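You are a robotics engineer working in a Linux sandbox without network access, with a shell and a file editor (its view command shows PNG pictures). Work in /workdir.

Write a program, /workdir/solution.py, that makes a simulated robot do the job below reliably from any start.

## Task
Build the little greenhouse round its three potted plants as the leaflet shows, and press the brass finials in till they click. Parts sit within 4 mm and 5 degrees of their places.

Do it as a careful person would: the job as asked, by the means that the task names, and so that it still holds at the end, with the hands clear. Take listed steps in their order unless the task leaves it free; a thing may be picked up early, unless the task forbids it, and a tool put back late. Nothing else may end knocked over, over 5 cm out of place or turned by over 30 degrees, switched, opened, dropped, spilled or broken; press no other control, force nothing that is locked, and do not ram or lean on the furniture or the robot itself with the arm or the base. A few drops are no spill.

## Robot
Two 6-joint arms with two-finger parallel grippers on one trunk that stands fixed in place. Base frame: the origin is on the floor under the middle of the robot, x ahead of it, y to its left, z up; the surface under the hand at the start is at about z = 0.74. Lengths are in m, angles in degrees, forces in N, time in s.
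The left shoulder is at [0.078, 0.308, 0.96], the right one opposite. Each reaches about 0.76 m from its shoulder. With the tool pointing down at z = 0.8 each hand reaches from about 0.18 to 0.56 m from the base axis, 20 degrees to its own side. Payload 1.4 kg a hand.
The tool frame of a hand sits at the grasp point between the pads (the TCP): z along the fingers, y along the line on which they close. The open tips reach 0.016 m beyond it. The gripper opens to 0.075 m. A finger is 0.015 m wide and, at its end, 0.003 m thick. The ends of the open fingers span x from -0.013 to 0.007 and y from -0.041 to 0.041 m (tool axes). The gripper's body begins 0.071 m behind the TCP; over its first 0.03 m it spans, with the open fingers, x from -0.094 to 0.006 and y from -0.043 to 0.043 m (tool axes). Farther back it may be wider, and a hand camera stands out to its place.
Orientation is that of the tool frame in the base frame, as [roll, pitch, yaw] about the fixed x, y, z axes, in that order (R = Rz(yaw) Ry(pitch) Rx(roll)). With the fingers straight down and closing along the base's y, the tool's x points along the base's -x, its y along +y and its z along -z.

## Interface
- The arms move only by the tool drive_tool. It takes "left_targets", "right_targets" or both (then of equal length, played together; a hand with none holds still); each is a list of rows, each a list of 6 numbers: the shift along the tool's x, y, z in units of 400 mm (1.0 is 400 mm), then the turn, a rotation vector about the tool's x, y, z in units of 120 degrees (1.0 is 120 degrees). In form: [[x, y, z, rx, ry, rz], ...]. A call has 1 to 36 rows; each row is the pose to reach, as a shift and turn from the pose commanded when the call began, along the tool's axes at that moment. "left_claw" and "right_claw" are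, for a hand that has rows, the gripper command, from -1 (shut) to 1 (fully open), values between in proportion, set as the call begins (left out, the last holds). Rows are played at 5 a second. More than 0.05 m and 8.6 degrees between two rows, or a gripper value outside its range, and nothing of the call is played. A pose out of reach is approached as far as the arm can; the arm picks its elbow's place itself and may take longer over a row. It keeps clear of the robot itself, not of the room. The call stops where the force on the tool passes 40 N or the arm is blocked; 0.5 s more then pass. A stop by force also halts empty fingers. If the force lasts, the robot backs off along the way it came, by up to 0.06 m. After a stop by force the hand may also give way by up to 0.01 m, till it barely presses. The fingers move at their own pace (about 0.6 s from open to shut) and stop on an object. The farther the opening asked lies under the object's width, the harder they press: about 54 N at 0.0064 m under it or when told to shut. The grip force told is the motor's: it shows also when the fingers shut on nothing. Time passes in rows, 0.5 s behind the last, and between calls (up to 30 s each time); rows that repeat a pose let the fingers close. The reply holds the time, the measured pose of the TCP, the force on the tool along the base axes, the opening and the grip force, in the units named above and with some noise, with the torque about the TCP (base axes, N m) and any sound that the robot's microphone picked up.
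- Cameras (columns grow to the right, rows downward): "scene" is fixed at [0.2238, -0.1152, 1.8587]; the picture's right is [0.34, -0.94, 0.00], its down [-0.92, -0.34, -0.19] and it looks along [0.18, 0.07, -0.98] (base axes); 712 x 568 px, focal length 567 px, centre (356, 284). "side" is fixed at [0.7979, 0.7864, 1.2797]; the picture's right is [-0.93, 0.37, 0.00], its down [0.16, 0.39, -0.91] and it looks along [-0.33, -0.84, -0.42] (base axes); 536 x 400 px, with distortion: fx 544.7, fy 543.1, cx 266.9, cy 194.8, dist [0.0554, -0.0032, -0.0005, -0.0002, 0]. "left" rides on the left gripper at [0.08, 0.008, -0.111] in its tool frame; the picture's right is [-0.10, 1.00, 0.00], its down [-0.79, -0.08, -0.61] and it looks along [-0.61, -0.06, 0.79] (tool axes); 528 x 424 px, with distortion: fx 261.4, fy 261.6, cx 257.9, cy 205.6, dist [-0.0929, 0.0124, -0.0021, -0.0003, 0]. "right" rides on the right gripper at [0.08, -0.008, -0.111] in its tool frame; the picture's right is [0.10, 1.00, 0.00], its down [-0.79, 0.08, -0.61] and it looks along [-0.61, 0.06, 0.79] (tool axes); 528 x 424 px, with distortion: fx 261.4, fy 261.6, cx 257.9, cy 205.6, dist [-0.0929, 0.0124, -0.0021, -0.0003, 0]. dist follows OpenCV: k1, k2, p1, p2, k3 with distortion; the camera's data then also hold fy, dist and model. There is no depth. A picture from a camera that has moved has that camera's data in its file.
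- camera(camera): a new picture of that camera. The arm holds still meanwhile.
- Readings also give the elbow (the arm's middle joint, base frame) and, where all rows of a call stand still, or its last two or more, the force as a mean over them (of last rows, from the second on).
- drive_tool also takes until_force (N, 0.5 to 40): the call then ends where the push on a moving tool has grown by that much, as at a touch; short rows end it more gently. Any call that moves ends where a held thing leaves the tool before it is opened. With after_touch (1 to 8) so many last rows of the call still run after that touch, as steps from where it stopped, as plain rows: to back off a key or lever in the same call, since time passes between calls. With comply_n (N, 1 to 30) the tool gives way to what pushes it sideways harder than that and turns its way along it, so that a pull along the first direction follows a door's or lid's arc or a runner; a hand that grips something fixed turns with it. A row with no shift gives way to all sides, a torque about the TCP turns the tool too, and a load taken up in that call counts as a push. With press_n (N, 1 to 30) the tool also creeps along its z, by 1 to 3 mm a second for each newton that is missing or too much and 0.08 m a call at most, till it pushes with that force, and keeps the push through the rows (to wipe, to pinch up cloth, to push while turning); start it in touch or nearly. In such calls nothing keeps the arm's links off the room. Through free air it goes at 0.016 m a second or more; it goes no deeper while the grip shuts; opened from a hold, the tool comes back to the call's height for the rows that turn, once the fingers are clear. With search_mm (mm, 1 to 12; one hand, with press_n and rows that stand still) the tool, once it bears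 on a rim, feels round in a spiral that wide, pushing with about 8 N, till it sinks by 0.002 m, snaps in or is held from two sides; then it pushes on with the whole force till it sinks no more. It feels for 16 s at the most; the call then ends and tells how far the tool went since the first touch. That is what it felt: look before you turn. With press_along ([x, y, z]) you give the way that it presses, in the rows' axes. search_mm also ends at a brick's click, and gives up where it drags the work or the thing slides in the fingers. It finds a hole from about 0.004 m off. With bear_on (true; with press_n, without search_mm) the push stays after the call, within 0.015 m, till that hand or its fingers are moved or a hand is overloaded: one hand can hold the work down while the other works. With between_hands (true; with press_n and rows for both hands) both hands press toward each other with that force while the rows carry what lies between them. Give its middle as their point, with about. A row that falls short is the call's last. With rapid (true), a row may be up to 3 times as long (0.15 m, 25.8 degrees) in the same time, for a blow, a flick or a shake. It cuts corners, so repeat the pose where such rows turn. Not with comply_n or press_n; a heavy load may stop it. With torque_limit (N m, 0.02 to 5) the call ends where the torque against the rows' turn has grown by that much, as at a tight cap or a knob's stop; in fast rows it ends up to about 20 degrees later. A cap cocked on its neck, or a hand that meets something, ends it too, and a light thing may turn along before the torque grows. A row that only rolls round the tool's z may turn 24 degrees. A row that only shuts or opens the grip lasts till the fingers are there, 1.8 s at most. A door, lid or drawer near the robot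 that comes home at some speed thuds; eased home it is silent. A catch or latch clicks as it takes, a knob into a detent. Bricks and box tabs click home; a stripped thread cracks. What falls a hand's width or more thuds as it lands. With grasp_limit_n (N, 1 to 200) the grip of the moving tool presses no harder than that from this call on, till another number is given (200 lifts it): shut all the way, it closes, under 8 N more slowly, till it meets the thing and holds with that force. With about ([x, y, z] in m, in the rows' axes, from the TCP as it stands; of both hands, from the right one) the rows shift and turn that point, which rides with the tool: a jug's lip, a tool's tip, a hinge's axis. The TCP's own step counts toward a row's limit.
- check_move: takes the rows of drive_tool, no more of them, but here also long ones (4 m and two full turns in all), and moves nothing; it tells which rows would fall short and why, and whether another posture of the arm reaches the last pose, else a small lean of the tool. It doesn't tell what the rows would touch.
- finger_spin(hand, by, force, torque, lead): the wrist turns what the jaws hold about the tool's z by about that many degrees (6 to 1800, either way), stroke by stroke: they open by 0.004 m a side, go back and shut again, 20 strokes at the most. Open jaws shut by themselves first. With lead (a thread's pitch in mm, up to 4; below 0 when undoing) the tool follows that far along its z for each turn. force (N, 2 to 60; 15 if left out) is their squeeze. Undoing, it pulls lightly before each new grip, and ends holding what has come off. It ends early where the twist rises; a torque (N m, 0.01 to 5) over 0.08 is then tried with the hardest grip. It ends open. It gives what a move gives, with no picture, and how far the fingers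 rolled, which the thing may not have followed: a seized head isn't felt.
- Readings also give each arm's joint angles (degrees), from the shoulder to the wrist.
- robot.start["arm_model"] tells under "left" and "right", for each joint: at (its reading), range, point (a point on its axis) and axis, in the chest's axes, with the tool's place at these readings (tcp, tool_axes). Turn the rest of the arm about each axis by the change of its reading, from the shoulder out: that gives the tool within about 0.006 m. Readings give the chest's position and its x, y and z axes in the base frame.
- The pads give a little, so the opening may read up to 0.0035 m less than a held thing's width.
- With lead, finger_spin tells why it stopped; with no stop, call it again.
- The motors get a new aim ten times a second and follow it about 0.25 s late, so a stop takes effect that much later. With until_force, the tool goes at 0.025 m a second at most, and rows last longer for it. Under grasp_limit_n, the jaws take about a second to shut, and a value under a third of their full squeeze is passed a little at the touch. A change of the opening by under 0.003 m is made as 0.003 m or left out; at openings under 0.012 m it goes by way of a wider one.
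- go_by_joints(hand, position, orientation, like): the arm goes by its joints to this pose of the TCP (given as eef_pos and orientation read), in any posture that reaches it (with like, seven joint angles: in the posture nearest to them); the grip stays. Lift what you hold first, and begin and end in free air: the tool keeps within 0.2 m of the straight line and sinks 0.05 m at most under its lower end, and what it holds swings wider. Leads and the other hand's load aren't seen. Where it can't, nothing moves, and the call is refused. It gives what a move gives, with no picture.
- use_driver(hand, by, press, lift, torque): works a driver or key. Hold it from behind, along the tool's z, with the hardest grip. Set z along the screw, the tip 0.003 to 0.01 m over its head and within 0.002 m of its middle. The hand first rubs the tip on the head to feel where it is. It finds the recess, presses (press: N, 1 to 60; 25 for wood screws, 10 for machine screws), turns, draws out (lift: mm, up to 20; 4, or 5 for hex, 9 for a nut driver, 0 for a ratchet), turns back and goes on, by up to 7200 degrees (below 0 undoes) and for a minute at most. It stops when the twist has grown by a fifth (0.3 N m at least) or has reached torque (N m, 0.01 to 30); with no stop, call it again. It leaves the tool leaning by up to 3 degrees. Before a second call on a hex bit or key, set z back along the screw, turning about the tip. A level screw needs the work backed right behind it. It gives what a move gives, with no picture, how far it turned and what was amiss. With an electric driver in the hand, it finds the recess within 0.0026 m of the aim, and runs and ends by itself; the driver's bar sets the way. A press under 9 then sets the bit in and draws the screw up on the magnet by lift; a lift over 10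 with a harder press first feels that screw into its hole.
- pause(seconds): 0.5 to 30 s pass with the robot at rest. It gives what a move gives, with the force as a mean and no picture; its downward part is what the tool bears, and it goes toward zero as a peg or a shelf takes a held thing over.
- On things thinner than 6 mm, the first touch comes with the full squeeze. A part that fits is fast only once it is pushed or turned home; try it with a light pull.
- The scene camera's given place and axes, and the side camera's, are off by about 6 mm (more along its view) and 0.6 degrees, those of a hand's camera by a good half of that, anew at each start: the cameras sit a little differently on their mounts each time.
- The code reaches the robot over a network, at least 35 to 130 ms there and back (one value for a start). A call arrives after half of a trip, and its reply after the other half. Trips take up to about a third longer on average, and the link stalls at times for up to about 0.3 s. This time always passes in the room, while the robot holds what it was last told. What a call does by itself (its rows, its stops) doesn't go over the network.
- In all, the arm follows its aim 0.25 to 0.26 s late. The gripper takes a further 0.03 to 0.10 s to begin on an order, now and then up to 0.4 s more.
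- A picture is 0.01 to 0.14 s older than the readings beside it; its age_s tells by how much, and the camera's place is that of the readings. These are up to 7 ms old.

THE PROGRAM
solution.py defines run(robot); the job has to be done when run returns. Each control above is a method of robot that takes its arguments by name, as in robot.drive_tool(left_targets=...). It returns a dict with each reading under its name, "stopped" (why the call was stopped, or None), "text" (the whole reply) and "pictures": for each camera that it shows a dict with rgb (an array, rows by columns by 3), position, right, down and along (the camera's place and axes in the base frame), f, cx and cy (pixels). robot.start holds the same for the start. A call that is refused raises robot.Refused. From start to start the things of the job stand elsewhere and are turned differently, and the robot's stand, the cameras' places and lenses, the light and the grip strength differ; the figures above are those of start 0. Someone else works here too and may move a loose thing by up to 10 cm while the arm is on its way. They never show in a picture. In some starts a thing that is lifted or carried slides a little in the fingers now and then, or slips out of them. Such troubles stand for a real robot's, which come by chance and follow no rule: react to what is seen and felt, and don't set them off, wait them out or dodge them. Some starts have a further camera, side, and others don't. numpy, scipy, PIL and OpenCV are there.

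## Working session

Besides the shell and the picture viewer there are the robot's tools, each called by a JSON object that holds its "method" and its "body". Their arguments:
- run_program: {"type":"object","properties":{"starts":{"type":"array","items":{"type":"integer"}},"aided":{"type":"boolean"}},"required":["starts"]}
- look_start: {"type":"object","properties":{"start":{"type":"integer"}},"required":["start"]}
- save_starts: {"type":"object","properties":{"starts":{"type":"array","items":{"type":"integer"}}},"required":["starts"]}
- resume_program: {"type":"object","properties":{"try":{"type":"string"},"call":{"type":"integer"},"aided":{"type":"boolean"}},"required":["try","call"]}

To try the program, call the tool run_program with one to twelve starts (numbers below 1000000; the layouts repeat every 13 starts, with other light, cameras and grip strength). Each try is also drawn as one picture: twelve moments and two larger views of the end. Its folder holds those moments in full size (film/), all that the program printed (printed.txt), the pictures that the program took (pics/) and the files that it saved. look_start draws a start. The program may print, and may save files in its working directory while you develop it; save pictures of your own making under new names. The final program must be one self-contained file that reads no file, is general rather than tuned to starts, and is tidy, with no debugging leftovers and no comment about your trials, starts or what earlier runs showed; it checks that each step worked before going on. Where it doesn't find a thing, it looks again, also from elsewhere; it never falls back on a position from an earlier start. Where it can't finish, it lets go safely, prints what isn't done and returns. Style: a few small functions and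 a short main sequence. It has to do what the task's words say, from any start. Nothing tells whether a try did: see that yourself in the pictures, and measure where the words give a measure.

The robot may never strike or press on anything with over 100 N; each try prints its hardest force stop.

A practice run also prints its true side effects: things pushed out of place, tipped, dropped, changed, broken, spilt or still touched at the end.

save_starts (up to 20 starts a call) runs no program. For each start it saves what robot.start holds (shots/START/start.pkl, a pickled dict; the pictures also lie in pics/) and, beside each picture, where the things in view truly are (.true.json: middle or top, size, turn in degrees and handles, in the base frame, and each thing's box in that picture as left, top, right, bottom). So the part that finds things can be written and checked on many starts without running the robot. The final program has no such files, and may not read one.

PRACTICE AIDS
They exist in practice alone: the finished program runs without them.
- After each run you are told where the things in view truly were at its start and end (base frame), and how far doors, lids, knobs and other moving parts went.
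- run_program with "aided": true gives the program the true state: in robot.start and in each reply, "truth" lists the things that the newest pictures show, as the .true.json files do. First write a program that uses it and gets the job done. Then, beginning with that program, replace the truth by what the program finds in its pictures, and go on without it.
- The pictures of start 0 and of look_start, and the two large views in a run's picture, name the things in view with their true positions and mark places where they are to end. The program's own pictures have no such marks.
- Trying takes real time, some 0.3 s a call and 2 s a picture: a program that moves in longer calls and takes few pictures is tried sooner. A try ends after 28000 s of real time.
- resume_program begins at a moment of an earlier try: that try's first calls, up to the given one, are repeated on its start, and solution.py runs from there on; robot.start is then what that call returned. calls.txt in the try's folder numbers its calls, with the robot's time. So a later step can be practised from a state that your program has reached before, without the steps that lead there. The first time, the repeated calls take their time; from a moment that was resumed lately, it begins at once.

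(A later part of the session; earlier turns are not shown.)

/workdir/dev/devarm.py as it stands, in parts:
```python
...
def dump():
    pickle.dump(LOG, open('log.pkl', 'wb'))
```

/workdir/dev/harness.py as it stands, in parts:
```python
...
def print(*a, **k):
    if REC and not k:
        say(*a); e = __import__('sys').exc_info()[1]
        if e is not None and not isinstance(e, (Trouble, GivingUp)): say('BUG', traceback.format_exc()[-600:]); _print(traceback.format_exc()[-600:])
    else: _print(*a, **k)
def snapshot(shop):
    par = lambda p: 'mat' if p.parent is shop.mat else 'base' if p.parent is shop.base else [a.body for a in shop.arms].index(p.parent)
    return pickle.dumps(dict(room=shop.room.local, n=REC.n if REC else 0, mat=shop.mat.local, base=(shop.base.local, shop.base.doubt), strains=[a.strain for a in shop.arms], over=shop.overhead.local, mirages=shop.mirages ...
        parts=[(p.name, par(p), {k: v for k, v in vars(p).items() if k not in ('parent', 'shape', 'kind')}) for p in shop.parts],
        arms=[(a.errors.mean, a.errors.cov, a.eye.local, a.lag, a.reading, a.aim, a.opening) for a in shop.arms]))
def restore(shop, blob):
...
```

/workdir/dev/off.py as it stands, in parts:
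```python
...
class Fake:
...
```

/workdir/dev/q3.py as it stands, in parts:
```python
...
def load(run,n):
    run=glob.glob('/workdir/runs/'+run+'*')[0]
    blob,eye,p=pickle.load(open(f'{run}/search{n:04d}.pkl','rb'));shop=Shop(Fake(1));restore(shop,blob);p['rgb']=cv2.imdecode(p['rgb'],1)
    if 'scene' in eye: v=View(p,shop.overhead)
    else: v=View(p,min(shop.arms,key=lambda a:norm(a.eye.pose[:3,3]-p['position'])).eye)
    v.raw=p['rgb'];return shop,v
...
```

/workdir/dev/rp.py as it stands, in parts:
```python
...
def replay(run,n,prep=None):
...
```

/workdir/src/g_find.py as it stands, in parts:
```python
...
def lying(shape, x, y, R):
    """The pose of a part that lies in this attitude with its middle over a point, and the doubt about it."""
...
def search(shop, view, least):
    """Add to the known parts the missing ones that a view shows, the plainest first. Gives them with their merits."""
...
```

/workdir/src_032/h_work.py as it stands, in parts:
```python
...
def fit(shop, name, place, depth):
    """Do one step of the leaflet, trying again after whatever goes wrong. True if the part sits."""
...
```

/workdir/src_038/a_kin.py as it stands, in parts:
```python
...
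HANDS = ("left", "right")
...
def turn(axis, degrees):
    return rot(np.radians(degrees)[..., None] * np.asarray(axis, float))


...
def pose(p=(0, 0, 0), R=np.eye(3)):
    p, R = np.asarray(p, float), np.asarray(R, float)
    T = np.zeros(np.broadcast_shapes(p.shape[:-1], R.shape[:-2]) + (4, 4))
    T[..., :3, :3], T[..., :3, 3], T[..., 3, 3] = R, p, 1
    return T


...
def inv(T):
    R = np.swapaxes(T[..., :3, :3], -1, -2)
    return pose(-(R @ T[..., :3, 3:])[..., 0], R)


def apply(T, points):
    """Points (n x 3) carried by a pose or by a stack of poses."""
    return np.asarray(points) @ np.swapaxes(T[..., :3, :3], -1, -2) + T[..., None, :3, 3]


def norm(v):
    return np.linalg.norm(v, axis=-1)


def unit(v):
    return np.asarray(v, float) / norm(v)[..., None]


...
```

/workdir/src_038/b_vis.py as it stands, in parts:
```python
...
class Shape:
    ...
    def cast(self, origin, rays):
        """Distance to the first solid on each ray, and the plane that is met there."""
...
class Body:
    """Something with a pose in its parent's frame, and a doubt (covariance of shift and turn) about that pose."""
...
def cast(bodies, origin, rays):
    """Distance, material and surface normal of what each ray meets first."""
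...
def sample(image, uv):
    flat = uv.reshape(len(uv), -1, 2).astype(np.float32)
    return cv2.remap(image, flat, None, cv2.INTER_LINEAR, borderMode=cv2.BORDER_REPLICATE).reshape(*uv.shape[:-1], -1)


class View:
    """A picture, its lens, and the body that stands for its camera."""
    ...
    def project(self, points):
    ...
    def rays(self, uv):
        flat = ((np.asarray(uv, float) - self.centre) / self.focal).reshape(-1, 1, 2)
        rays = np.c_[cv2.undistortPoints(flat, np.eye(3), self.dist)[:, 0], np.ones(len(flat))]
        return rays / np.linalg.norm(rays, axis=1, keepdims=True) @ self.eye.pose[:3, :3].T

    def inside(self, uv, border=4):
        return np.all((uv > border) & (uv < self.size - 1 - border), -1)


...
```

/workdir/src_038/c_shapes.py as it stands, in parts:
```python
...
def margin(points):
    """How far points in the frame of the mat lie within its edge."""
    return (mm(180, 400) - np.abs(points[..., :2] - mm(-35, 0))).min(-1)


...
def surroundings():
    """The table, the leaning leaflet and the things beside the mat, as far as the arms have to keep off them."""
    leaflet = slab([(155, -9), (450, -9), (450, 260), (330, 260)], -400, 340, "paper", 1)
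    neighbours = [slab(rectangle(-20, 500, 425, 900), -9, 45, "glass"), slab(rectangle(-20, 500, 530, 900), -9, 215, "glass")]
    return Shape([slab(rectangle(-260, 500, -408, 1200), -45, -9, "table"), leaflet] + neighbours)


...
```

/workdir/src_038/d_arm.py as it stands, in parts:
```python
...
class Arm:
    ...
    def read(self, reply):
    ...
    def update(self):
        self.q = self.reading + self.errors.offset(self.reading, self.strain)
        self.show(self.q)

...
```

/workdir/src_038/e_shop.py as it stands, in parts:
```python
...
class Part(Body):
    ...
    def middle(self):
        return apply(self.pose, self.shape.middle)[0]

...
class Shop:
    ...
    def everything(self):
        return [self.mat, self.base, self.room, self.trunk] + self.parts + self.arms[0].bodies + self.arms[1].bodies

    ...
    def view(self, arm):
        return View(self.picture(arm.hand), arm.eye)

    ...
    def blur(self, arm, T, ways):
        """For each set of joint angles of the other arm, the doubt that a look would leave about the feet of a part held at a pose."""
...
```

View /tmp/a.jpg

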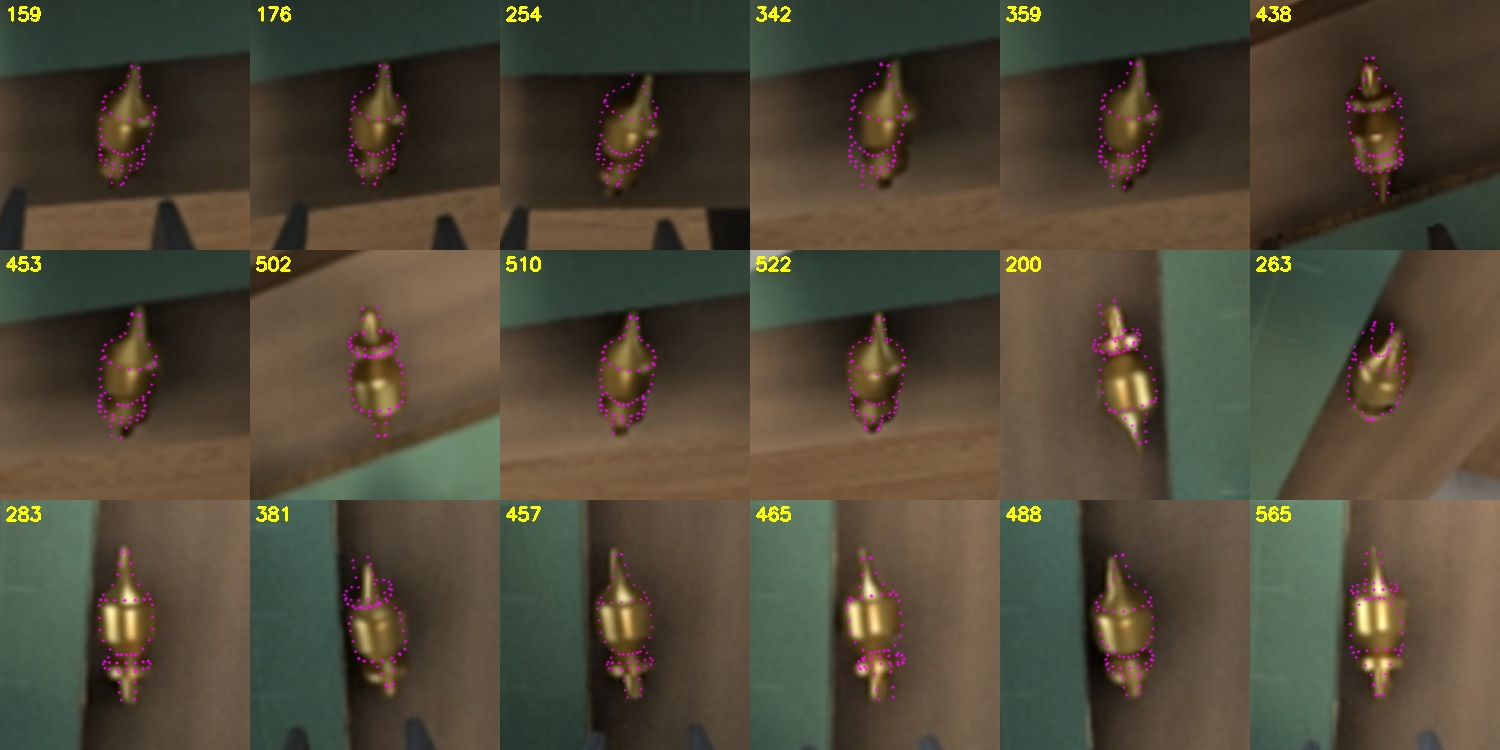

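```bash
cd /workdir && sed -n 1,215p src/b_vis.py
```

```text
# ---------------------------------------------------------------- solid models and fitting them to pictures

COLOURS = dict(white=(205, 205, 196), mat=(94, 128, 107), wood=(178, 140, 92), table=(135, 110, 85), hole=(45, 38, 30),
               frame=(48, 60, 56), brass=(135, 113, 62), grey=(150, 148, 148), finger=(45, 46, 50), blue=(68, 102, 155),
               red=(155, 97, 67), yellow=(188, 172, 78), glass=(1, 1, 1), unknown=(130, 120, 105), paper=(165, 160, 150),
               clutter=(1, 1, 1), aloe=(52, 76, 44), moss=(82, 132, 54), houseleek=(95, 99, 88))
MATERIAL = {name: i for i, name in enumerate(COLOURS)}  # from clutter on, things whose outlines are of no use


def tones(rgb):
    """Colour as log brightness (played down, since shade changes it) and two log colour ratios."""
    r, g, b = np.moveaxis(np.log(np.asarray(rgb, np.float32) + 12), -1, 0)
    return np.stack([0.15 * (r + g + b), r - g, 0.7 * (b - 0.5 * (r + g))], -1)


TONES = tones(list(COLOURS.values()))


class Shape:
    """A union of convex solids, each a (lower outline, upper outline, material) in mm. Glass is felt but not seen."""

    def __init__(self, solids):
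        planes, edges = [], []
        for a, b, material in solids:
            a, b = a / 1000, b / 1000
            a2, b2 = np.roll(a, -1, 0), np.roll(b, -1, 0)
            normals = unit(np.vstack([np.cross(b2 - a, b - a2), np.cross(a, a2).sum(0), np.cross(b, b2).sum(0)]))
            points = np.vstack([a, a[0], b[0]])
            normals *= np.sign(((points - np.vstack([a, b]).mean(0)) * normals).sum(1))[:, None]
            normals = np.vstack([normals] + [n for n in np.r_[np.eye(3), -np.eye(3)] if (normals @ n).max() < 0.97])
            planes.append(np.c_[normals, (normals @ np.vstack([a, b]).T).max(1)])
            edges += [np.stack(pair, 1) for pair in ((a, a2), (b, b2), (a, b)) if material != "glass"]
        self.starts = np.cumsum([0] + [len(p) for p in planes[:-1]])
        self.owner = np.repeat(np.arange(len(planes)), [len(p) for p in planes])
        self.planes, self.edges = np.vstack(planes), np.vstack(edges)
        self.material = np.array([MATERIAL[m] for _, _, m in solids])
        self.corners = np.vstack([np.vstack(solid[:2]) for solid in solids]) / 1000
        self.low, self.high = self.corners.min(0), self.corners.max(0)
        self.middle = (self.low + self.high) / 2

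    def cast(self, origin, rays):
        """Distance to the first solid on each ray, and the plane that is met there."""
        slope = rays @ self.planes[:, :3].T
        t = (self.planes[:, 3] - self.planes[:, :3] @ origin) / np.where(np.abs(slope) < 1e-9, 1e-9, slope)
        entering = np.where(slope <= -1e-9, t, -np.inf)
        enter = np.maximum.reduceat(entering, self.starts, 1)
        leave = np.minimum.reduceat(np.where(slope > -1e-9, t, np.inf), self.starts, 1)
        enter[(enter > leave) | (enter < 0) | (self.material == MATERIAL["glass"])] = np.inf
        first = enter.argmin(1)
        return enter.min(1), np.where(self.owner == first[:, None], entering, -np.inf).argmax(1)

    def distance(self, points):
        """How far points lie outside the shape, at least; negative inside."""
        heights = self.planes[:, :3].astype(np.float32) @ points.T.astype(np.float32) - self.planes[:, 3:].astype(np.float32)
        return np.min([part.max(0) for part in np.split(heights, self.starts[1:])], 0)


def slab(outline, lo, hi, material, axis=2):
    """A convex outline drawn out along an axis."""
    outline = np.asarray(outline, float)
    return np.insert(outline, axis, lo, 1), np.insert(outline, axis, hi, 1), material


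def rectangle(x0, x1, y0, y1):
    return np.array([[x0, y0], [x1, y0], [x1, y1], [x0, y1]], float)


def block(x, y, wx, wy, z0, z1, material):
    return slab(rectangle(x - wx / 2, x + wx / 2, y - wy / 2, y + wy / 2), z0, z1, material)


def circle(x, y, radius, n=16):
    angles = (np.arange(n) + 0.5) * 2 * np.pi / n
    return np.c_[np.cos(angles), np.sin(angles)] * radius * 2 / (1 + np.cos(np.pi / n)) + (x, y)


def turned(profile, material, outline=circle(0, 0, 1)):
    """Stacked cones through a list of (height, radius)."""
    return [(np.insert(outline * r0, 2, z0, 1), np.insert(outline * r1, 2, z1, 1), material)
            for (z0, r0), (z1, r1) in zip(profile, profile[1:]) if z1 > z0]


class Body:
    """Something with a pose in its parent's frame, and a doubt (covariance of shift and turn) about that pose."""

    def __init__(self, name, shape=None, parent=None, local=None):
        self.name, self.shape = name, shape
        self.put(parent, np.eye(4) if local is None else local)

    def put(self, parent, local, doubt=None):
        self.parent, self.local, self.expected, self.doubt = parent, local.copy(), local.copy(), doubt

    @property
    def pose(self):
        return self.local if self.parent is None else self.parent.pose @ self.local

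    def hangs_on(self, other):
        return self is other or (self.parent is not None and self.parent.hangs_on(other))


def doubt(millimetres, degrees):
    return np.diag(np.r_[np.ones(3) * millimetres / 1000, np.radians(np.ones(3) * degrees)] ** 2)


def cast(bodies, origin, rays):
    """Distance, material and surface normal of what each ray meets first."""
    depth = np.full(len(rays), np.inf)
    material = np.full(len(rays), MATERIAL["unknown"])
    normal = np.zeros((len(rays), 3))
    for body in bodies:
        T, shape = body.pose, body.shape
        o, d = (origin - T[:3, 3]) @ T[:3, :3], rays @ T[:3, :3] + 1e-12
        t0, t1 = (shape.low - o) / d, (shape.high - o) / d
        near = np.flatnonzero(np.maximum(np.minimum(t0, t1).max(1), 0) <= np.minimum(np.maximum(t0, t1).min(1), depth))
        if len(near):
            t, plane = shape.cast(o, d[near])
            hit = t < depth[near]
            near, plane = near[hit], plane[hit]
            depth[near], material[near] = t[hit], shape.material[shape.owner[plane]]
            normal[near] = shape.planes[plane, :3] @ T[:3, :3].T
    return depth, material, normal


def sample(image, uv):
    flat = uv.reshape(len(uv), -1, 2).astype(np.float32)
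    return cv2.remap(image, flat, None, cv2.INTER_LINEAR, borderMode=cv2.BORDER_REPLICATE).reshape(*uv.shape[:-1], -1)


class View:
    """A picture, its lens, and the body that stands for its camera."""

    def __init__(self, picture, eye):
        self.eye, self.lost = eye, False
        self.rgb = cv2.GaussianBlur(picture["rgb"].astype(np.float32), (0, 0), 0.6)
        self.tones = tones(self.rgb)
        self.focal = np.array([picture["f"], picture.get("fy", picture["f"])])
        self.centre = np.array([picture["cx"], picture["cy"]]) - 0.5
        self.dist = np.array(picture.get("dist", np.zeros(5)), float)
        self.size = np.array(self.rgb.shape[1::-1])

    def project(self, points):
        T = self.eye.pose
        c = (points - T[:3, 3]) @ T[:3, :3]
        x, y = np.moveaxis(c[..., :2] / np.maximum(c[..., 2:], 1e-4), -1, 0)
        k1, k2, p1, p2, _ = self.dist
        r2 = np.minimum(x * x + y * y, 3)
        radial = 1 + r2 * (k1 + k2 * r2)
        x, y = np.clip(x, -3, 3), np.clip(y, -3, 3)
        bent = [x * radial + 2 * p1 * x * y + p2 * (r2 + 2 * x * x), y * radial + p1 * (r2 + 2 * y * y) + 2 * p2 * x * y]
        return np.stack(bent, -1) * self.focal + self.centre

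    def rays(self, uv):
        flat = ((np.asarray(uv, float) - self.centre) / self.focal).reshape(-1, 1, 2)
        rays = np.c_[cv2.undistortPoints(flat, np.eye(3), self.dist)[:, 0], np.ones(len(flat))]
        return rays / np.linalg.norm(rays, axis=1, keepdims=True) @ self.eye.pose[:3, :3].T

    def inside(self, uv, border=4):
        return np.all((uv > border) & (uv < self.size - 1 - border), -1)


class Outline:
    """Points on the edges of a body that a view should show, with the change of tone expected across them."""

    def __init__(self, view, body, scene, spacing=4.0):
        self.view, self.body = view, body
        T, origin, edges = body.pose, view.eye.pose[:3, 3], body.shape.edges
        ends = apply(T, edges)
        span = ends[:, 1] - ends[:, 0]
        part = np.clip(((origin - ends[:, 0]) * span).sum(1) / np.maximum((span * span).sum(1), 1e-12), 0, 1)
        distance = np.linalg.norm(ends[:, 0] + part[:, None] * span - origin, axis=1)
        count = np.minimum(np.linalg.norm(span, axis=1) / distance * view.focal[0] / spacing + 0.75, 120).astype(int)
        edge = np.repeat(np.arange(len(edges)), count)
        along = (np.arange(len(edge)) - np.repeat(np.cumsum(count) - count, count) + 0.5) / count[edge]
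        points = ends[edge, 0] + along[:, None] * span[edge]
        uv = view.project(points)
        tangent = view.project(points + span[edge] * (0.25 / count[edge])[:, None]) - uv
        length = np.linalg.norm(tangent, axis=1)
        keep = view.inside(uv) & (length > spacing / 20)
        points, uv = points[keep], uv[keep]
        normal = tangent[keep, ::-1] * (-1, 1) / length[keep, None]
        keep, change, sure = self.visible(points, uv, normal, scene) if len(uv) else (np.zeros(0, bool), np.zeros((0, 3)), np.zeros(0))
        self.points, self.normal = apply(inv(T), points[keep]), normal[keep]
        self.change, self.sure = change[keep], sure[keep]
        self.share = 1 / np.maximum(0.5 * (norm(uv[keep, None] - uv[keep]) < 0.9 * spacing).sum(1), 1)
        self.worth = self.sure * self.share
        self.leeway = np.clip(0.0006 * view.focal[0] / norm(points[keep] - origin), 1.2, 2.0)

    def visible(self, points, uv, normal, scene):
        view, origin = self.view, self.view.eye.pose[:3, 3]
        distance = np.linalg.norm(points - origin, axis=1)
        rays = (points - origin) / distance[:, None]
        aside = view.rays(uv + normal) - view.rays(uv)
        both = np.vstack([rays - 0.25 * aside, rays + 0.25 * aside])
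        depth, material, facing = (a.reshape(2, len(uv), *a.shape[1:]) for a in cast(scene, origin, both))
        near = np.minimum(depth, 9) - distance
        off_plane = np.abs(near * (facing * rays).sum(2))
        own = (off_plane < 0.0017 * distance) & (np.abs(near) < 0.06 * distance)
        keep = own.any(0) & (own | (near > 0)).all(0)
        keep &= np.all(material < MATERIAL["clutter"], 0)
        alike = material[0] == material[1]
        keep &= ~alike | ((facing[0] * facing[1]).sum(1) < 0.8) | (off_plane.max(0) > 0.003)
        tone = TONES[material]
        tone[..., 0] += 0.13 * facing[..., 2]
        change = tone[1] - tone[0]
        size = np.linalg.norm(change, axis=1)
        sure = np.where(alike, 0.3, np.where(np.any(material >= MATERIAL["unknown"], 0), 0.5, 1)) * np.clip(size / 0.25, 0.1, 1)
        return keep, change / np.maximum(size, 1e-6)[:, None], sure

    def thinned(self, every):
        few = copy.copy(self)
        for name in ("points", "normal", "change", "sure", "worth"):
            setattr(few, name, getattr(self, name)[::every])
        return few
```

```bash
cd /workdir && cat > dev/q20.py <<'EOF'
exec(open('/workdir/dev/rp.py').read().split("if __name__=='__main__':\n    run=")[0])
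import re,io,contextlib
cases=[]
for run in sorted(glob.glob('/workdir/runs/03[678]*')):
    for f in sorted(glob.glob(run+'/look*.pkl')):
        n=int(f[-8:-4]);blob,hands,w,pics=pickle.load(open(f,'rb'))
        if w is None or len(hands)>1: continue
        if not re.search(r'\[%d\]   look .*finial'%n,open(run+'/log.txt').read()): continue
        shop=Shop(Fake(1));restore(shop,blob);p=shop.parts[w]
        if p.name=='finial' and p.parent is shop.mat: cases.append((run.split('/')[-1],n,round(float(margin(apply(p.local,p.shape.middle))[0])*1000)))
pickle.dump(cases,open('/workdir/dev/fincases.pkl','wb'))
print(Counter((r,m<0) for r,n,m in cases))
EOF
time python dev/q20.py
```

```text
Counter({('037_start20', True): 40, ('038_start21', False): 32, ('038_start21', True): 31, ('038_start38', True): 30, ('037_start16', False): 18, ('038_start23', False): 17, ('038_start41', False): 13, ('038_start38', False): 9, ('038_start41', True): 8, ('036_start28', True): 7, ('036_start7', True): 7, ('037_start20', False): 7, ('036_start51', True): 6, ('037_start25', False): 6, ('037_start35', False): 6, ('038_start23', True): 5, ('036_start18', False): 4, ('037_start25', True): 2})
real	0m7.198s
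user	0m4.475s
sys	0m1.479s
```

```bash
cd /workdir && cat > dev/q21.py <<'EOF'
exec(open('/workdir/dev/rp.py').read().split("if __name__=='__main__':\n    run=")[0])
import io,contextlib
cases=pickle.load(open('/workdir/dev/fincases.pkl','rb'));out=[]
class Stop(Exception): pass
for r,n,m in cases:
    got={}
    def prep(shop,part):
        def mo(part,views,scene):
            v=views[0];got.update(blob=snapshot(shop),eye=v.eye.pose.copy(),raw=v.raw,w=shop.parts.index(part),hand=[a.hand for a in shop.arms if a.eye is v.eye][0],cam=(v.focal,v.centre,v.dist));raise Stop
        shop.make_out=mo
    try: replay('/workdir/runs/'+r,n,prep)
    except Stop: out.append((r,n,m,got))
pickle.dump(out,open('/workdir/dev/findata.pkl','wb'))
EOF
time python dev/q21.py; sed -n '/^def snapshot/,/^def /p;/^def restore/,/^[a-z]/p' dev/harness.py | head -30 | cut -c1-220
```

```text
def snapshot(shop):
    par = lambda p: 'mat' if p.parent is shop.mat else 'base' if p.parent is shop.base else [a.body for a in shop.arms].index(p.parent)
    return pickle.dumps(dict(room=shop.room.local, n=REC.n if REC else 0, mat=shop.mat.local, base=(shop.base.local, shop.base.doubt), strains=[a.strain for a in shop.arms], over=shop.overhead.local, mirages=shop.mirages
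        parts=[(p.name, par(p), {k: v for k, v in vars(p).items() if k not in ('parent', 'shape', 'kind')}) for p in shop.parts],
        arms=[(a.errors.mean, a.errors.cov, a.eye.local, a.lag, a.reading, a.aim, a.opening) for a in shop.arms]))
def restore(shop, blob):
def restore(shop, blob):
    d = pickle.loads(blob); shop.mat.put(None, d['mat']); shop.room.put(None, d.get('room', d['mat'])); shop.overhead = Body('scene', None, None, d['over']); shop.mirages = d['mirages']; shop.random = d['random']; shop.p
    for a, (m, c, e, lag, a.reading, a.aim, a.opening) in zip(shop.arms, d['arms']):
        a.errors.mean[:] = m; a.errors.cov = c; a.eye.put(a.body, e); a.lag = lag; a.held = None; a.update()
    for n, par, v in d['parts']:
        if v['home'] is not None: par = 'base'
        p = Part(n, getattr(shop, par) if par in ('mat', 'base') else shop.arms[par].body, np.eye(4), None); vars(p).update(v); shop.parts.append(p)
        if par not in ('mat', 'base'): shop.arms[par].held = p
    if 'base' in d:
        shop.base.put(shop.mat, *d['base'])
        for a, a.strain in zip(shop.arms, d['strains']): a.update()
    return d['n']
def overlay(view, bodies, scene, s=2):
real	0m55.213s
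user	1m11.845s
sys	0m0.573s
```

```bash
cd /workdir && cat > dev/q22.py <<'EOF'
exec(open('/workdir/dev/rp.py').read().split("if __name__=='__main__':\n    run=")[0])
D=pickle.load(open('/workdir/dev/findata.pkl','rb'))
def setup(g):
    shop=Shop(Fake(1));restore(shop,g['blob']);arm=shop.arms[HANDS.index(g['hand'])]
    eye=Body('eye',None,None,g['eye']);f,c,d=g['cam']
    v=View(dict(rgb=g['raw'],f=f[0],fy=f[1],cx=c[0]+.5,cy=c[1]+.5,dist=d),eye);v.raw=g['raw']
    return shop,v,shop.parts[g['w']]
if __name__=='__main__' and sys.argv[0].endswith('q22.py'):
    tiles=[];S=130
    for r,n,m,g in D[::8]:
        shop,v,part=setup(g);c=v.project(part.middle()[None])[0];h=int(32*v.focal[0]/1000/norm(part.middle()-v.eye.pose[:3,3]))
        crop=lambda im:cv2.resize(cv2.getRectSubPix(im.astype(np.float32),(2*h,2*h),tuple(c)),(S,S),interpolation=cv2.INTER_NEAREST)
        l=np.log(v.rgb+4);y=crop(l[...,1]-l[...,2]);y2=crop(l[...,1]-l[...,2]-0.6*(l[...,0]-l[...,1]))
        t=[crop(v.rgb)[...,::-1]]+[np.repeat(np.clip((a-np.median(a))*400+60,0,255)[...,None],3,2) for a in (y,y2)]
        t=np.hstack(t).astype(np.uint8).copy();cv2.putText(t,f'{r[2]}.{r[9:]}:{n}',(2,12),0,.4,(0,255,255),1);tiles.append(t)
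    tiles+=[0*tiles[0]]*(-len(tiles)%4)
    cv2.imwrite('/tmp/a.jpg',np.vstack([np.hstack(tiles[i:i+4]) for i in range(0,len(tiles),4)]))
EOF
python dev/q22.py
```

```text
(no output)
```

View /tmp/a.jpg

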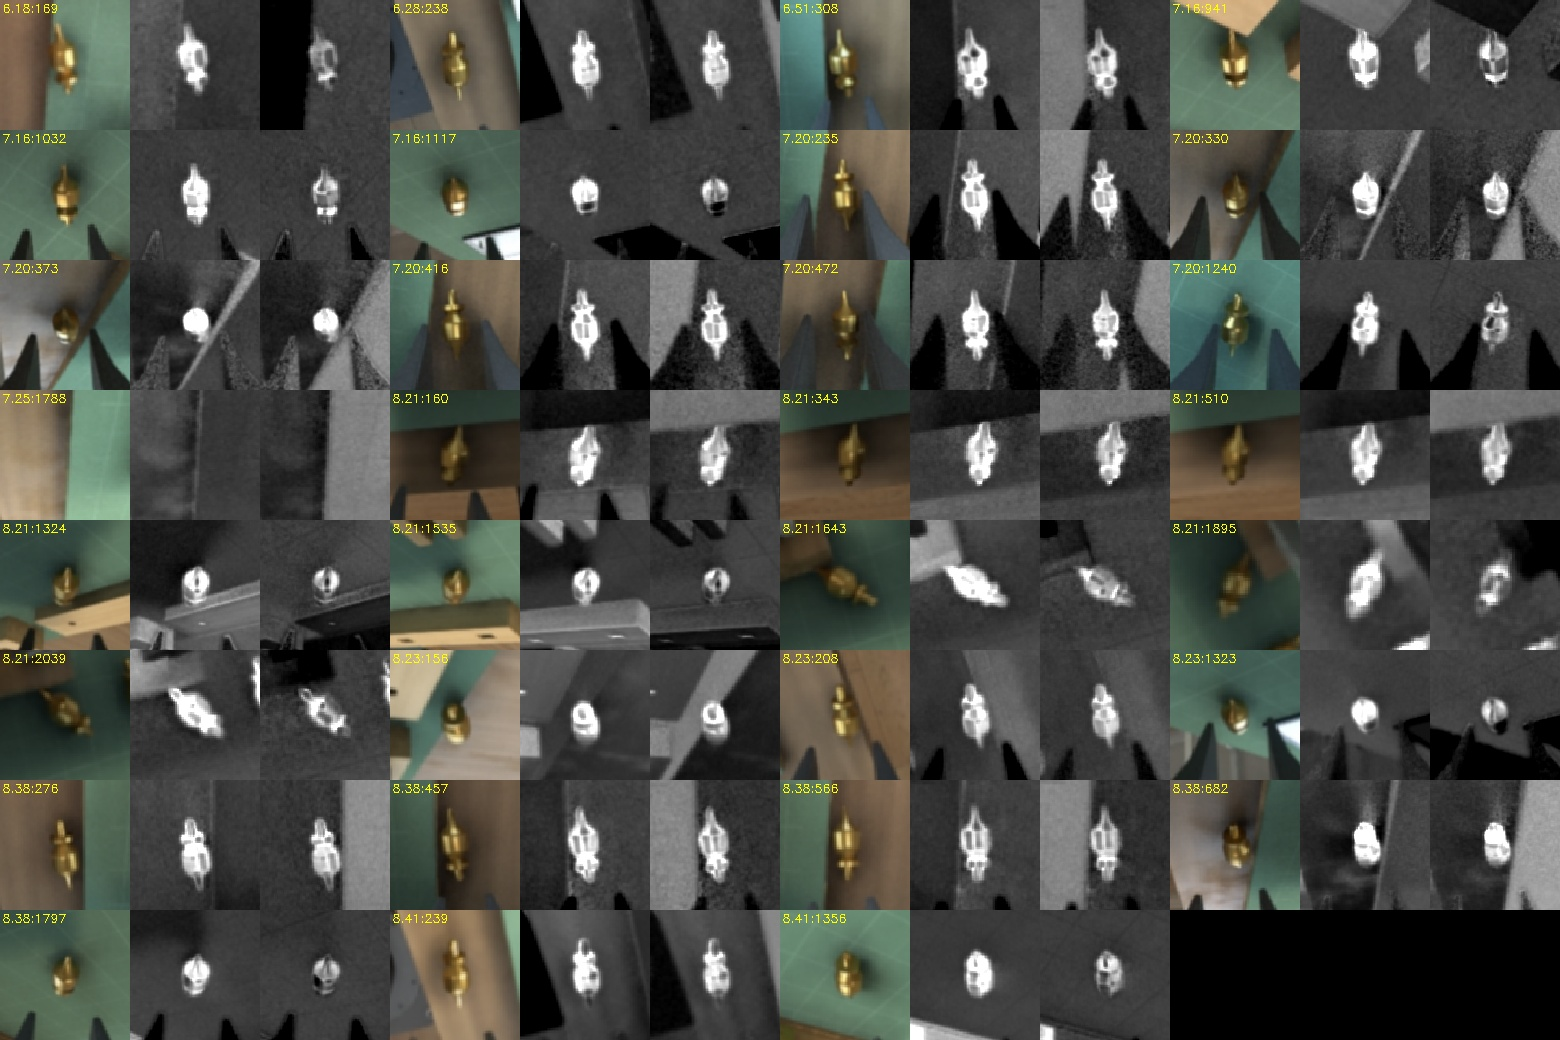

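```bash
cd /workdir && cat > dev/fin2.py <<'EOF'
def silhouette(view, shape, T, middle, scale, half):
    """A shape's picture, on a square grid of this half width and scale about a pixel."""
    stencil = np.zeros((2 * half + 1,) * 2, np.uint8)
    for corners in np.split((view.project(apply(T, shape.corners)) - middle) / scale + half, len(shape.material)):
        cv2.fillConvexPoly(stencil, cv2.convexHull(np.round(16 * corners).astype(np.int32)), 1, shift=4)
    return stencil.astype(np.float32)


def by_colour(shop, finial, view, reach):
    """Fit a lying finial to where a view is yellower than its surroundings. Gives how well it fits, from 0 to 1, and its pose."""
    shape, origin, local = finial.shape, view.eye.pose[:3, 3], finial.local
    scene, grain, half = [body for body in shop.everything() if body is not finial], 0.0005, 48
    for turns, reach in ((np.arange(0, 360, 10), reach), (np.arange(-8, 9, 2), 0.003)):
        at = apply(shop.mat.pose @ local, shape.middle)[0]
        middle, distance = view.project(at), norm(at - origin)
        scale, steps = grain * view.focal[0] / distance, np.arange(-half - int(reach / grain), half + int(reach / grain) + 1)
        uv = middle + scale * np.stack(np.meshgrid(steps, steps), -1)
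        _, green, blue = np.moveaxis(np.log(sample(view.rgb, uv) + 4), -1, 0)
        ground = cv2.morphologyEx(cv2.blur(green - blue, (5, 5)), cv2.MORPH_OPEN, cv2.getStructuringElement(cv2.MORPH_ELLIPSE, (37, 37)))
        coarse = uv[1::3, 1::3]
        depth = cast(scene, origin, view.rays(coarse))[0].reshape(coarse.shape[:2])
        clear = cv2.resize(np.float32((depth > distance - 0.012) & view.inside(coarse, 1)), green.shape)
        yellow = green - blue - np.maximum(ground, np.median(green - blue))
        brass = np.clip(yellow / max(np.percentile(yellow, 100 - 25000 / yellow.size) * LEVEL, 0.15), 0, 1) * clear
        fits = []
        for angle in turns:
            R = turn(Z, angle) @ local[:3, :3]
            stencil = silhouette(view, shape, shop.mat.pose @ pose(apply(local, shape.middle)[0], R) @ pose(-shape.middle), middle, scale, half)
            _, score, _, corner = cv2.minMaxLoc(cv2.matchTemplate(np.float32(brass - 0.5 * clear), stencil, cv2.TM_CCORR))
            fits.append((score * (1 + BIAS * finial.inspected * np.cos(np.radians(angle))), corner, R, stencil))
        _, (i, j), R, stencil = max(fits, key=lambda fit: fit[0])
        ray, start = view.rays(uv[j + half, i + half])[0] @ shop.mat.pose[:3, :3], apply(inv(shop.mat.pose), origin)[0]
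        for _ in range(2):
            x, y, _ = start + ray * (apply(local, shape.middle)[0, 2] - start[2]) / ray[2]
            local, unsure = lying(shape, x, y, R)
        if len(turns)>20:
            f=[x[0]/(1 + BIAS * finial.inspected * np.cos(np.radians(a))) for x,a in zip(fits,turns)];k=int(np.argmax(f));DBG['rev']=max(np.roll(f,-k)[12:25])/max(f)
    window, open_ = (a[j:j + 2 * half + 1, i:i + 2 * half + 1] for a in (brass, clear))
    ring = cv2.dilate(stencil, np.ones((17, 17))) - stencil
    DBG.update(w=window,s=stencil)
    return (window * stencil).sum() / (np.maximum(open_, 0.5) * stencil + window * ring).sum(), local, unsure
LEVEL,BIAS,DBG=0.75,0.03,{}
EOF
cat > dev/q23.py <<'EOF'
exec(open('/workdir/dev/q22.py').read().split("if __name__=='__main__' and")[0]);exec(open('/workdir/dev/fin2.py').read())
tiles=[];S=97;last=None;t0=time.time()
for r,n,m,g in D[int(sys.argv[1])::int(sys.argv[2])]:
    shop,v,part=setup(g);part.inspected=False
    q,local,_=by_colour(shop,part,v,0.025);mid=apply(local,part.shape.middle)[0]*1000;yaw=np.degrees(np.arctan2(local[1,2],local[0,2]))
    sight=abs(unit(v.eye.pose[:3,3]-part.middle())@(shop.mat.pose@local)[:3,2])
    if r!=last: print('\n'+r,end=' ');last=r
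    print(f'{n}:({mid[0]:.0f},{mid[1]:.0f},{yaw:.0f}) q{q*100:.0f} r{DBG["rev"]*100:.0f} s{sight*10:.0f};',end=' ')
    t=np.repeat(DBG['w'][...,None]*200,3,2);e=DBG['s']-cv2.erode(DBG['s'],np.ones((3,3)));t[e>0]=t[e>0]*0.5+(127,0,127)
    t=t.astype(np.uint8).copy();cv2.putText(t,f'{n} {q:.2f}',(2,10),0,.35,(0,255,255),1);tiles.append(t)
print('\n',(time.time()-t0)/len(tiles))
tiles+=[0*tiles[0]]*(-len(tiles)%16)
cv2.imwrite('/tmp/a.jpg',np.vstack([np.hstack(tiles[i:i+16]) for i in range(0,len(tiles),16)]),[1,95])
EOF
python dev/q23.py 0 2
```

```text
036_start18 169:(-208,312,106) q74 r89 s4; 177:(-208,313,107) q75 r92 s4; 
036_start28 206:(-173,454,-137) q77 r92 s4; 210:(-173,454,-135) q80 r93 s5; 238:(-242,292,-99) q79 r91 s4; 242:(-242,292,-99) q80 r92 s5; 
036_start51 289:(-224,187,-84) q67 r90 s0; 304:(-224,187,-82) q66 r93 s2; 308:(-224,187,-82) q68 r91 s3; 
036_start7 168:(-228,194,105) q57 r97 s1; 172:(-228,195,101) q57 r96 s0; 203:(-241,184,16) q72 r92 s5; 
037_start16 941:(-118,334,129) q74 r95 s7; 945:(-117,334,128) q79 r96 s9; 956:(-118,334,128) q77 r91 s2; 960:(-118,335,128) q79 r91 s3; 1032:(-20,146,-138) q80 r94 s6; 1055:(-162,-79,66) q71 r97 s9; 1066:(-161,-80,68) q71 r96 s9; 1105:(-160,-77,67) q81 r100 s8; 1117:(-161,-79,68) q73 r94 s9; 
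037_start20 166:(-227,194,104) q77 r86 s1; 173:(-227,194,104) q79 r96 s7; 231:(-227,194,102) q75 r85 s1; 235:(-227,194,104) q75 r86 s1; 294:(-228,194,102) q80 r92 s3; 302:(-228,194,102) q82 r100 s9; 326:(-227,194,103) q80 r96 s7; 330:(-227,194,103) q75 r97 s8; 354:(-228,193,103) q81 r99 s9; 365:(-227,194,104) q78 r96 s8; 369:(-227,195,105) q73 r96 s9; 373:(-227,195,111) q71 r94 s9; 397:(-227,194,104) q77 r86 s1; 401:(-228,194,102) q77 r84 s1; 412:(-227,194,103) q76 r88 s0; 416:(-227,194,102) q77 r86 s0; 440:(-228,194,100) q83 r98 s8; 444:(-227,192,-77) q81 r100 s9; 468:(-228,194,102) q78 r88 s3; 472:(-228,194,103) q80 r89 s3; 1159:(-130,102,-175) q78 r86 s1; 1163:(-130,101,-174) q81 r85 s2; 1236:(-163,-29,23) q81 r90 s4; 1240:(-164,-29,22) q81 r92 s5; 
037_start25 1498:(-92,326,-124) q63 r97 s9; 1514:(-92,326,-126) q60 r95 s9; 1518:(-92,325,-127) q64 r98 s10; 1788:(-212,241,-114) q4 r119 s7; 
037_start35 888:(-190,171,42) q78 r87 s1; 981:(-205,262,125) q70 r91 s6; 985:(-205,262,126) q74 r92 s7; 
038_start21 160:(-234,214,-13) q75 r98 s6; 177:(-234,214,-13) q76 r97 s6; 255:(-234,214,-12) q73 r97 s6; 272:(-234,213,-13) q76 r97 s6; 343:(-234,214,-12) q76 r97 s6; 360:(-234,214,-12) q76 r98 s6; 439:(-233,214,-14) q68 r92 s4; 454:(-234,214,-11) q76 r98 s6; 510:(-233,214,-12) q77 r96 s6; 522:(-234,214,-14) q78 r97 s7; 526:(-236,214,-17) q75 r97 s8; 1289:(-187,35,175) q72 r79 s1; 1324:(-165,329,-136) q70 r94 s9; 1328:(-165,330,-128) q67 r93 s9; 1502:(-187,32,176) q77 r88 s4; 1506:(-187,32,176) q80 r88 s5; 1535:(-86,310,-121) q79 r93 s9; 1586:(101,-182,-110) q77 r85 s1; 1591:(101,-182,-110) q74 r81 s1; 1595:(101,-183,-110) q76 r83 s1; 1643:(68,-113,130) q75 r92 s2; 1663:(69,-113,133) q71 r90 s1; 1769:(68,-113,132) q70 r94 s1; 1873:(68,-112,130) q71 r94 s3; 1895:(68,-113,132) q70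 r93 s3; 1936:(-268,166,133) q43 r99 s2; 2011:(-269,192,-43) q39 r182 s1; 2017:(-242,136,169) q5 r131 s2; 2039:(69,-113,133) q73 r92 s4; 2050:(116,-110,-80) q72 r92 s3; 2091:(-244,134,143) q4 r201 s6; 
038_start23 149:(-118,399,25) q81 r90 s2; 156:(-112,401,-153) q78 r99 s9; 167:(-256,382,77) q74 r92 s4; 178:(-116,401,-151) q71 r79 s9; 182:(-93,412,-144) q67 r73 s10; 208:(-256,382,78) q75 r93 s4; 1305:(-127,-318,-48) q79 r84 s0; 1315:(-170,-80,58) q72 r94 s9; 1319:(-170,-80,55) q72 r94 s9; 1323:(-170,-79,51) q68 r95 s9; 1390:(-127,-318,-47) q78 r85 s0; 
038_start38 200:(-224,186,-83) q70 r89 s2; 263:(-224,186,-84) q77 r98 s8; 276:(-224,187,-83) q73 r90 s4; 283:(-224,187,-83) q67 r90 s1; 381:(-223,186,-81) q68 r99 s3; 454:(-224,187,-82) q68 r90 s1; 457:(-224,186,-82) q70 r89 s1; 466:(-224,186,-83) q67 r88 s1; 482:(-223,186,-81) q69 r97 s4; 489:(-223,186,-82) q68 r97 s4; 566:(-223,186,-84) q69 r90 s1; 579:(-224,187,-81) q66 r90 s2; 599:(-224,187,-80) q68 r96 s3; 678:(-224,187,-84) q78 r94 s8; 682:(-224,188,-82) q76 r95 s9; 1730:(-90,327,-134) q77 r88 s2; 1738:(-91,327,-131) q67 r93 s8; 1742:(-92,327,-125) q66 r93 s9; 1797:(-162,-25,-128) q76 r93 s9; 1801:(-162,-25,-126) q75 r92 s9; 
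038_start41 207:(-175,454,-133) q57 r85 s4; 211:(-174,454,-135) q67 r90 s5; 239:(-242,293,-98) q69 r89 s4; 243:(-242,293,-100) q75 r93 s5; 1284:(-121,25,38) q72 r85 s1; 1289:(-162,103,122) q72 r90 s4; 1356:(-121,27,36) q76 r99 s8; 1360:(-123,25,-144) q76 r99 s8; 1364:(-122,25,-144) q77 r97 s9; 1387:(-166,35,-90) q83 r97 s9; 
 0.07715185226932648
```

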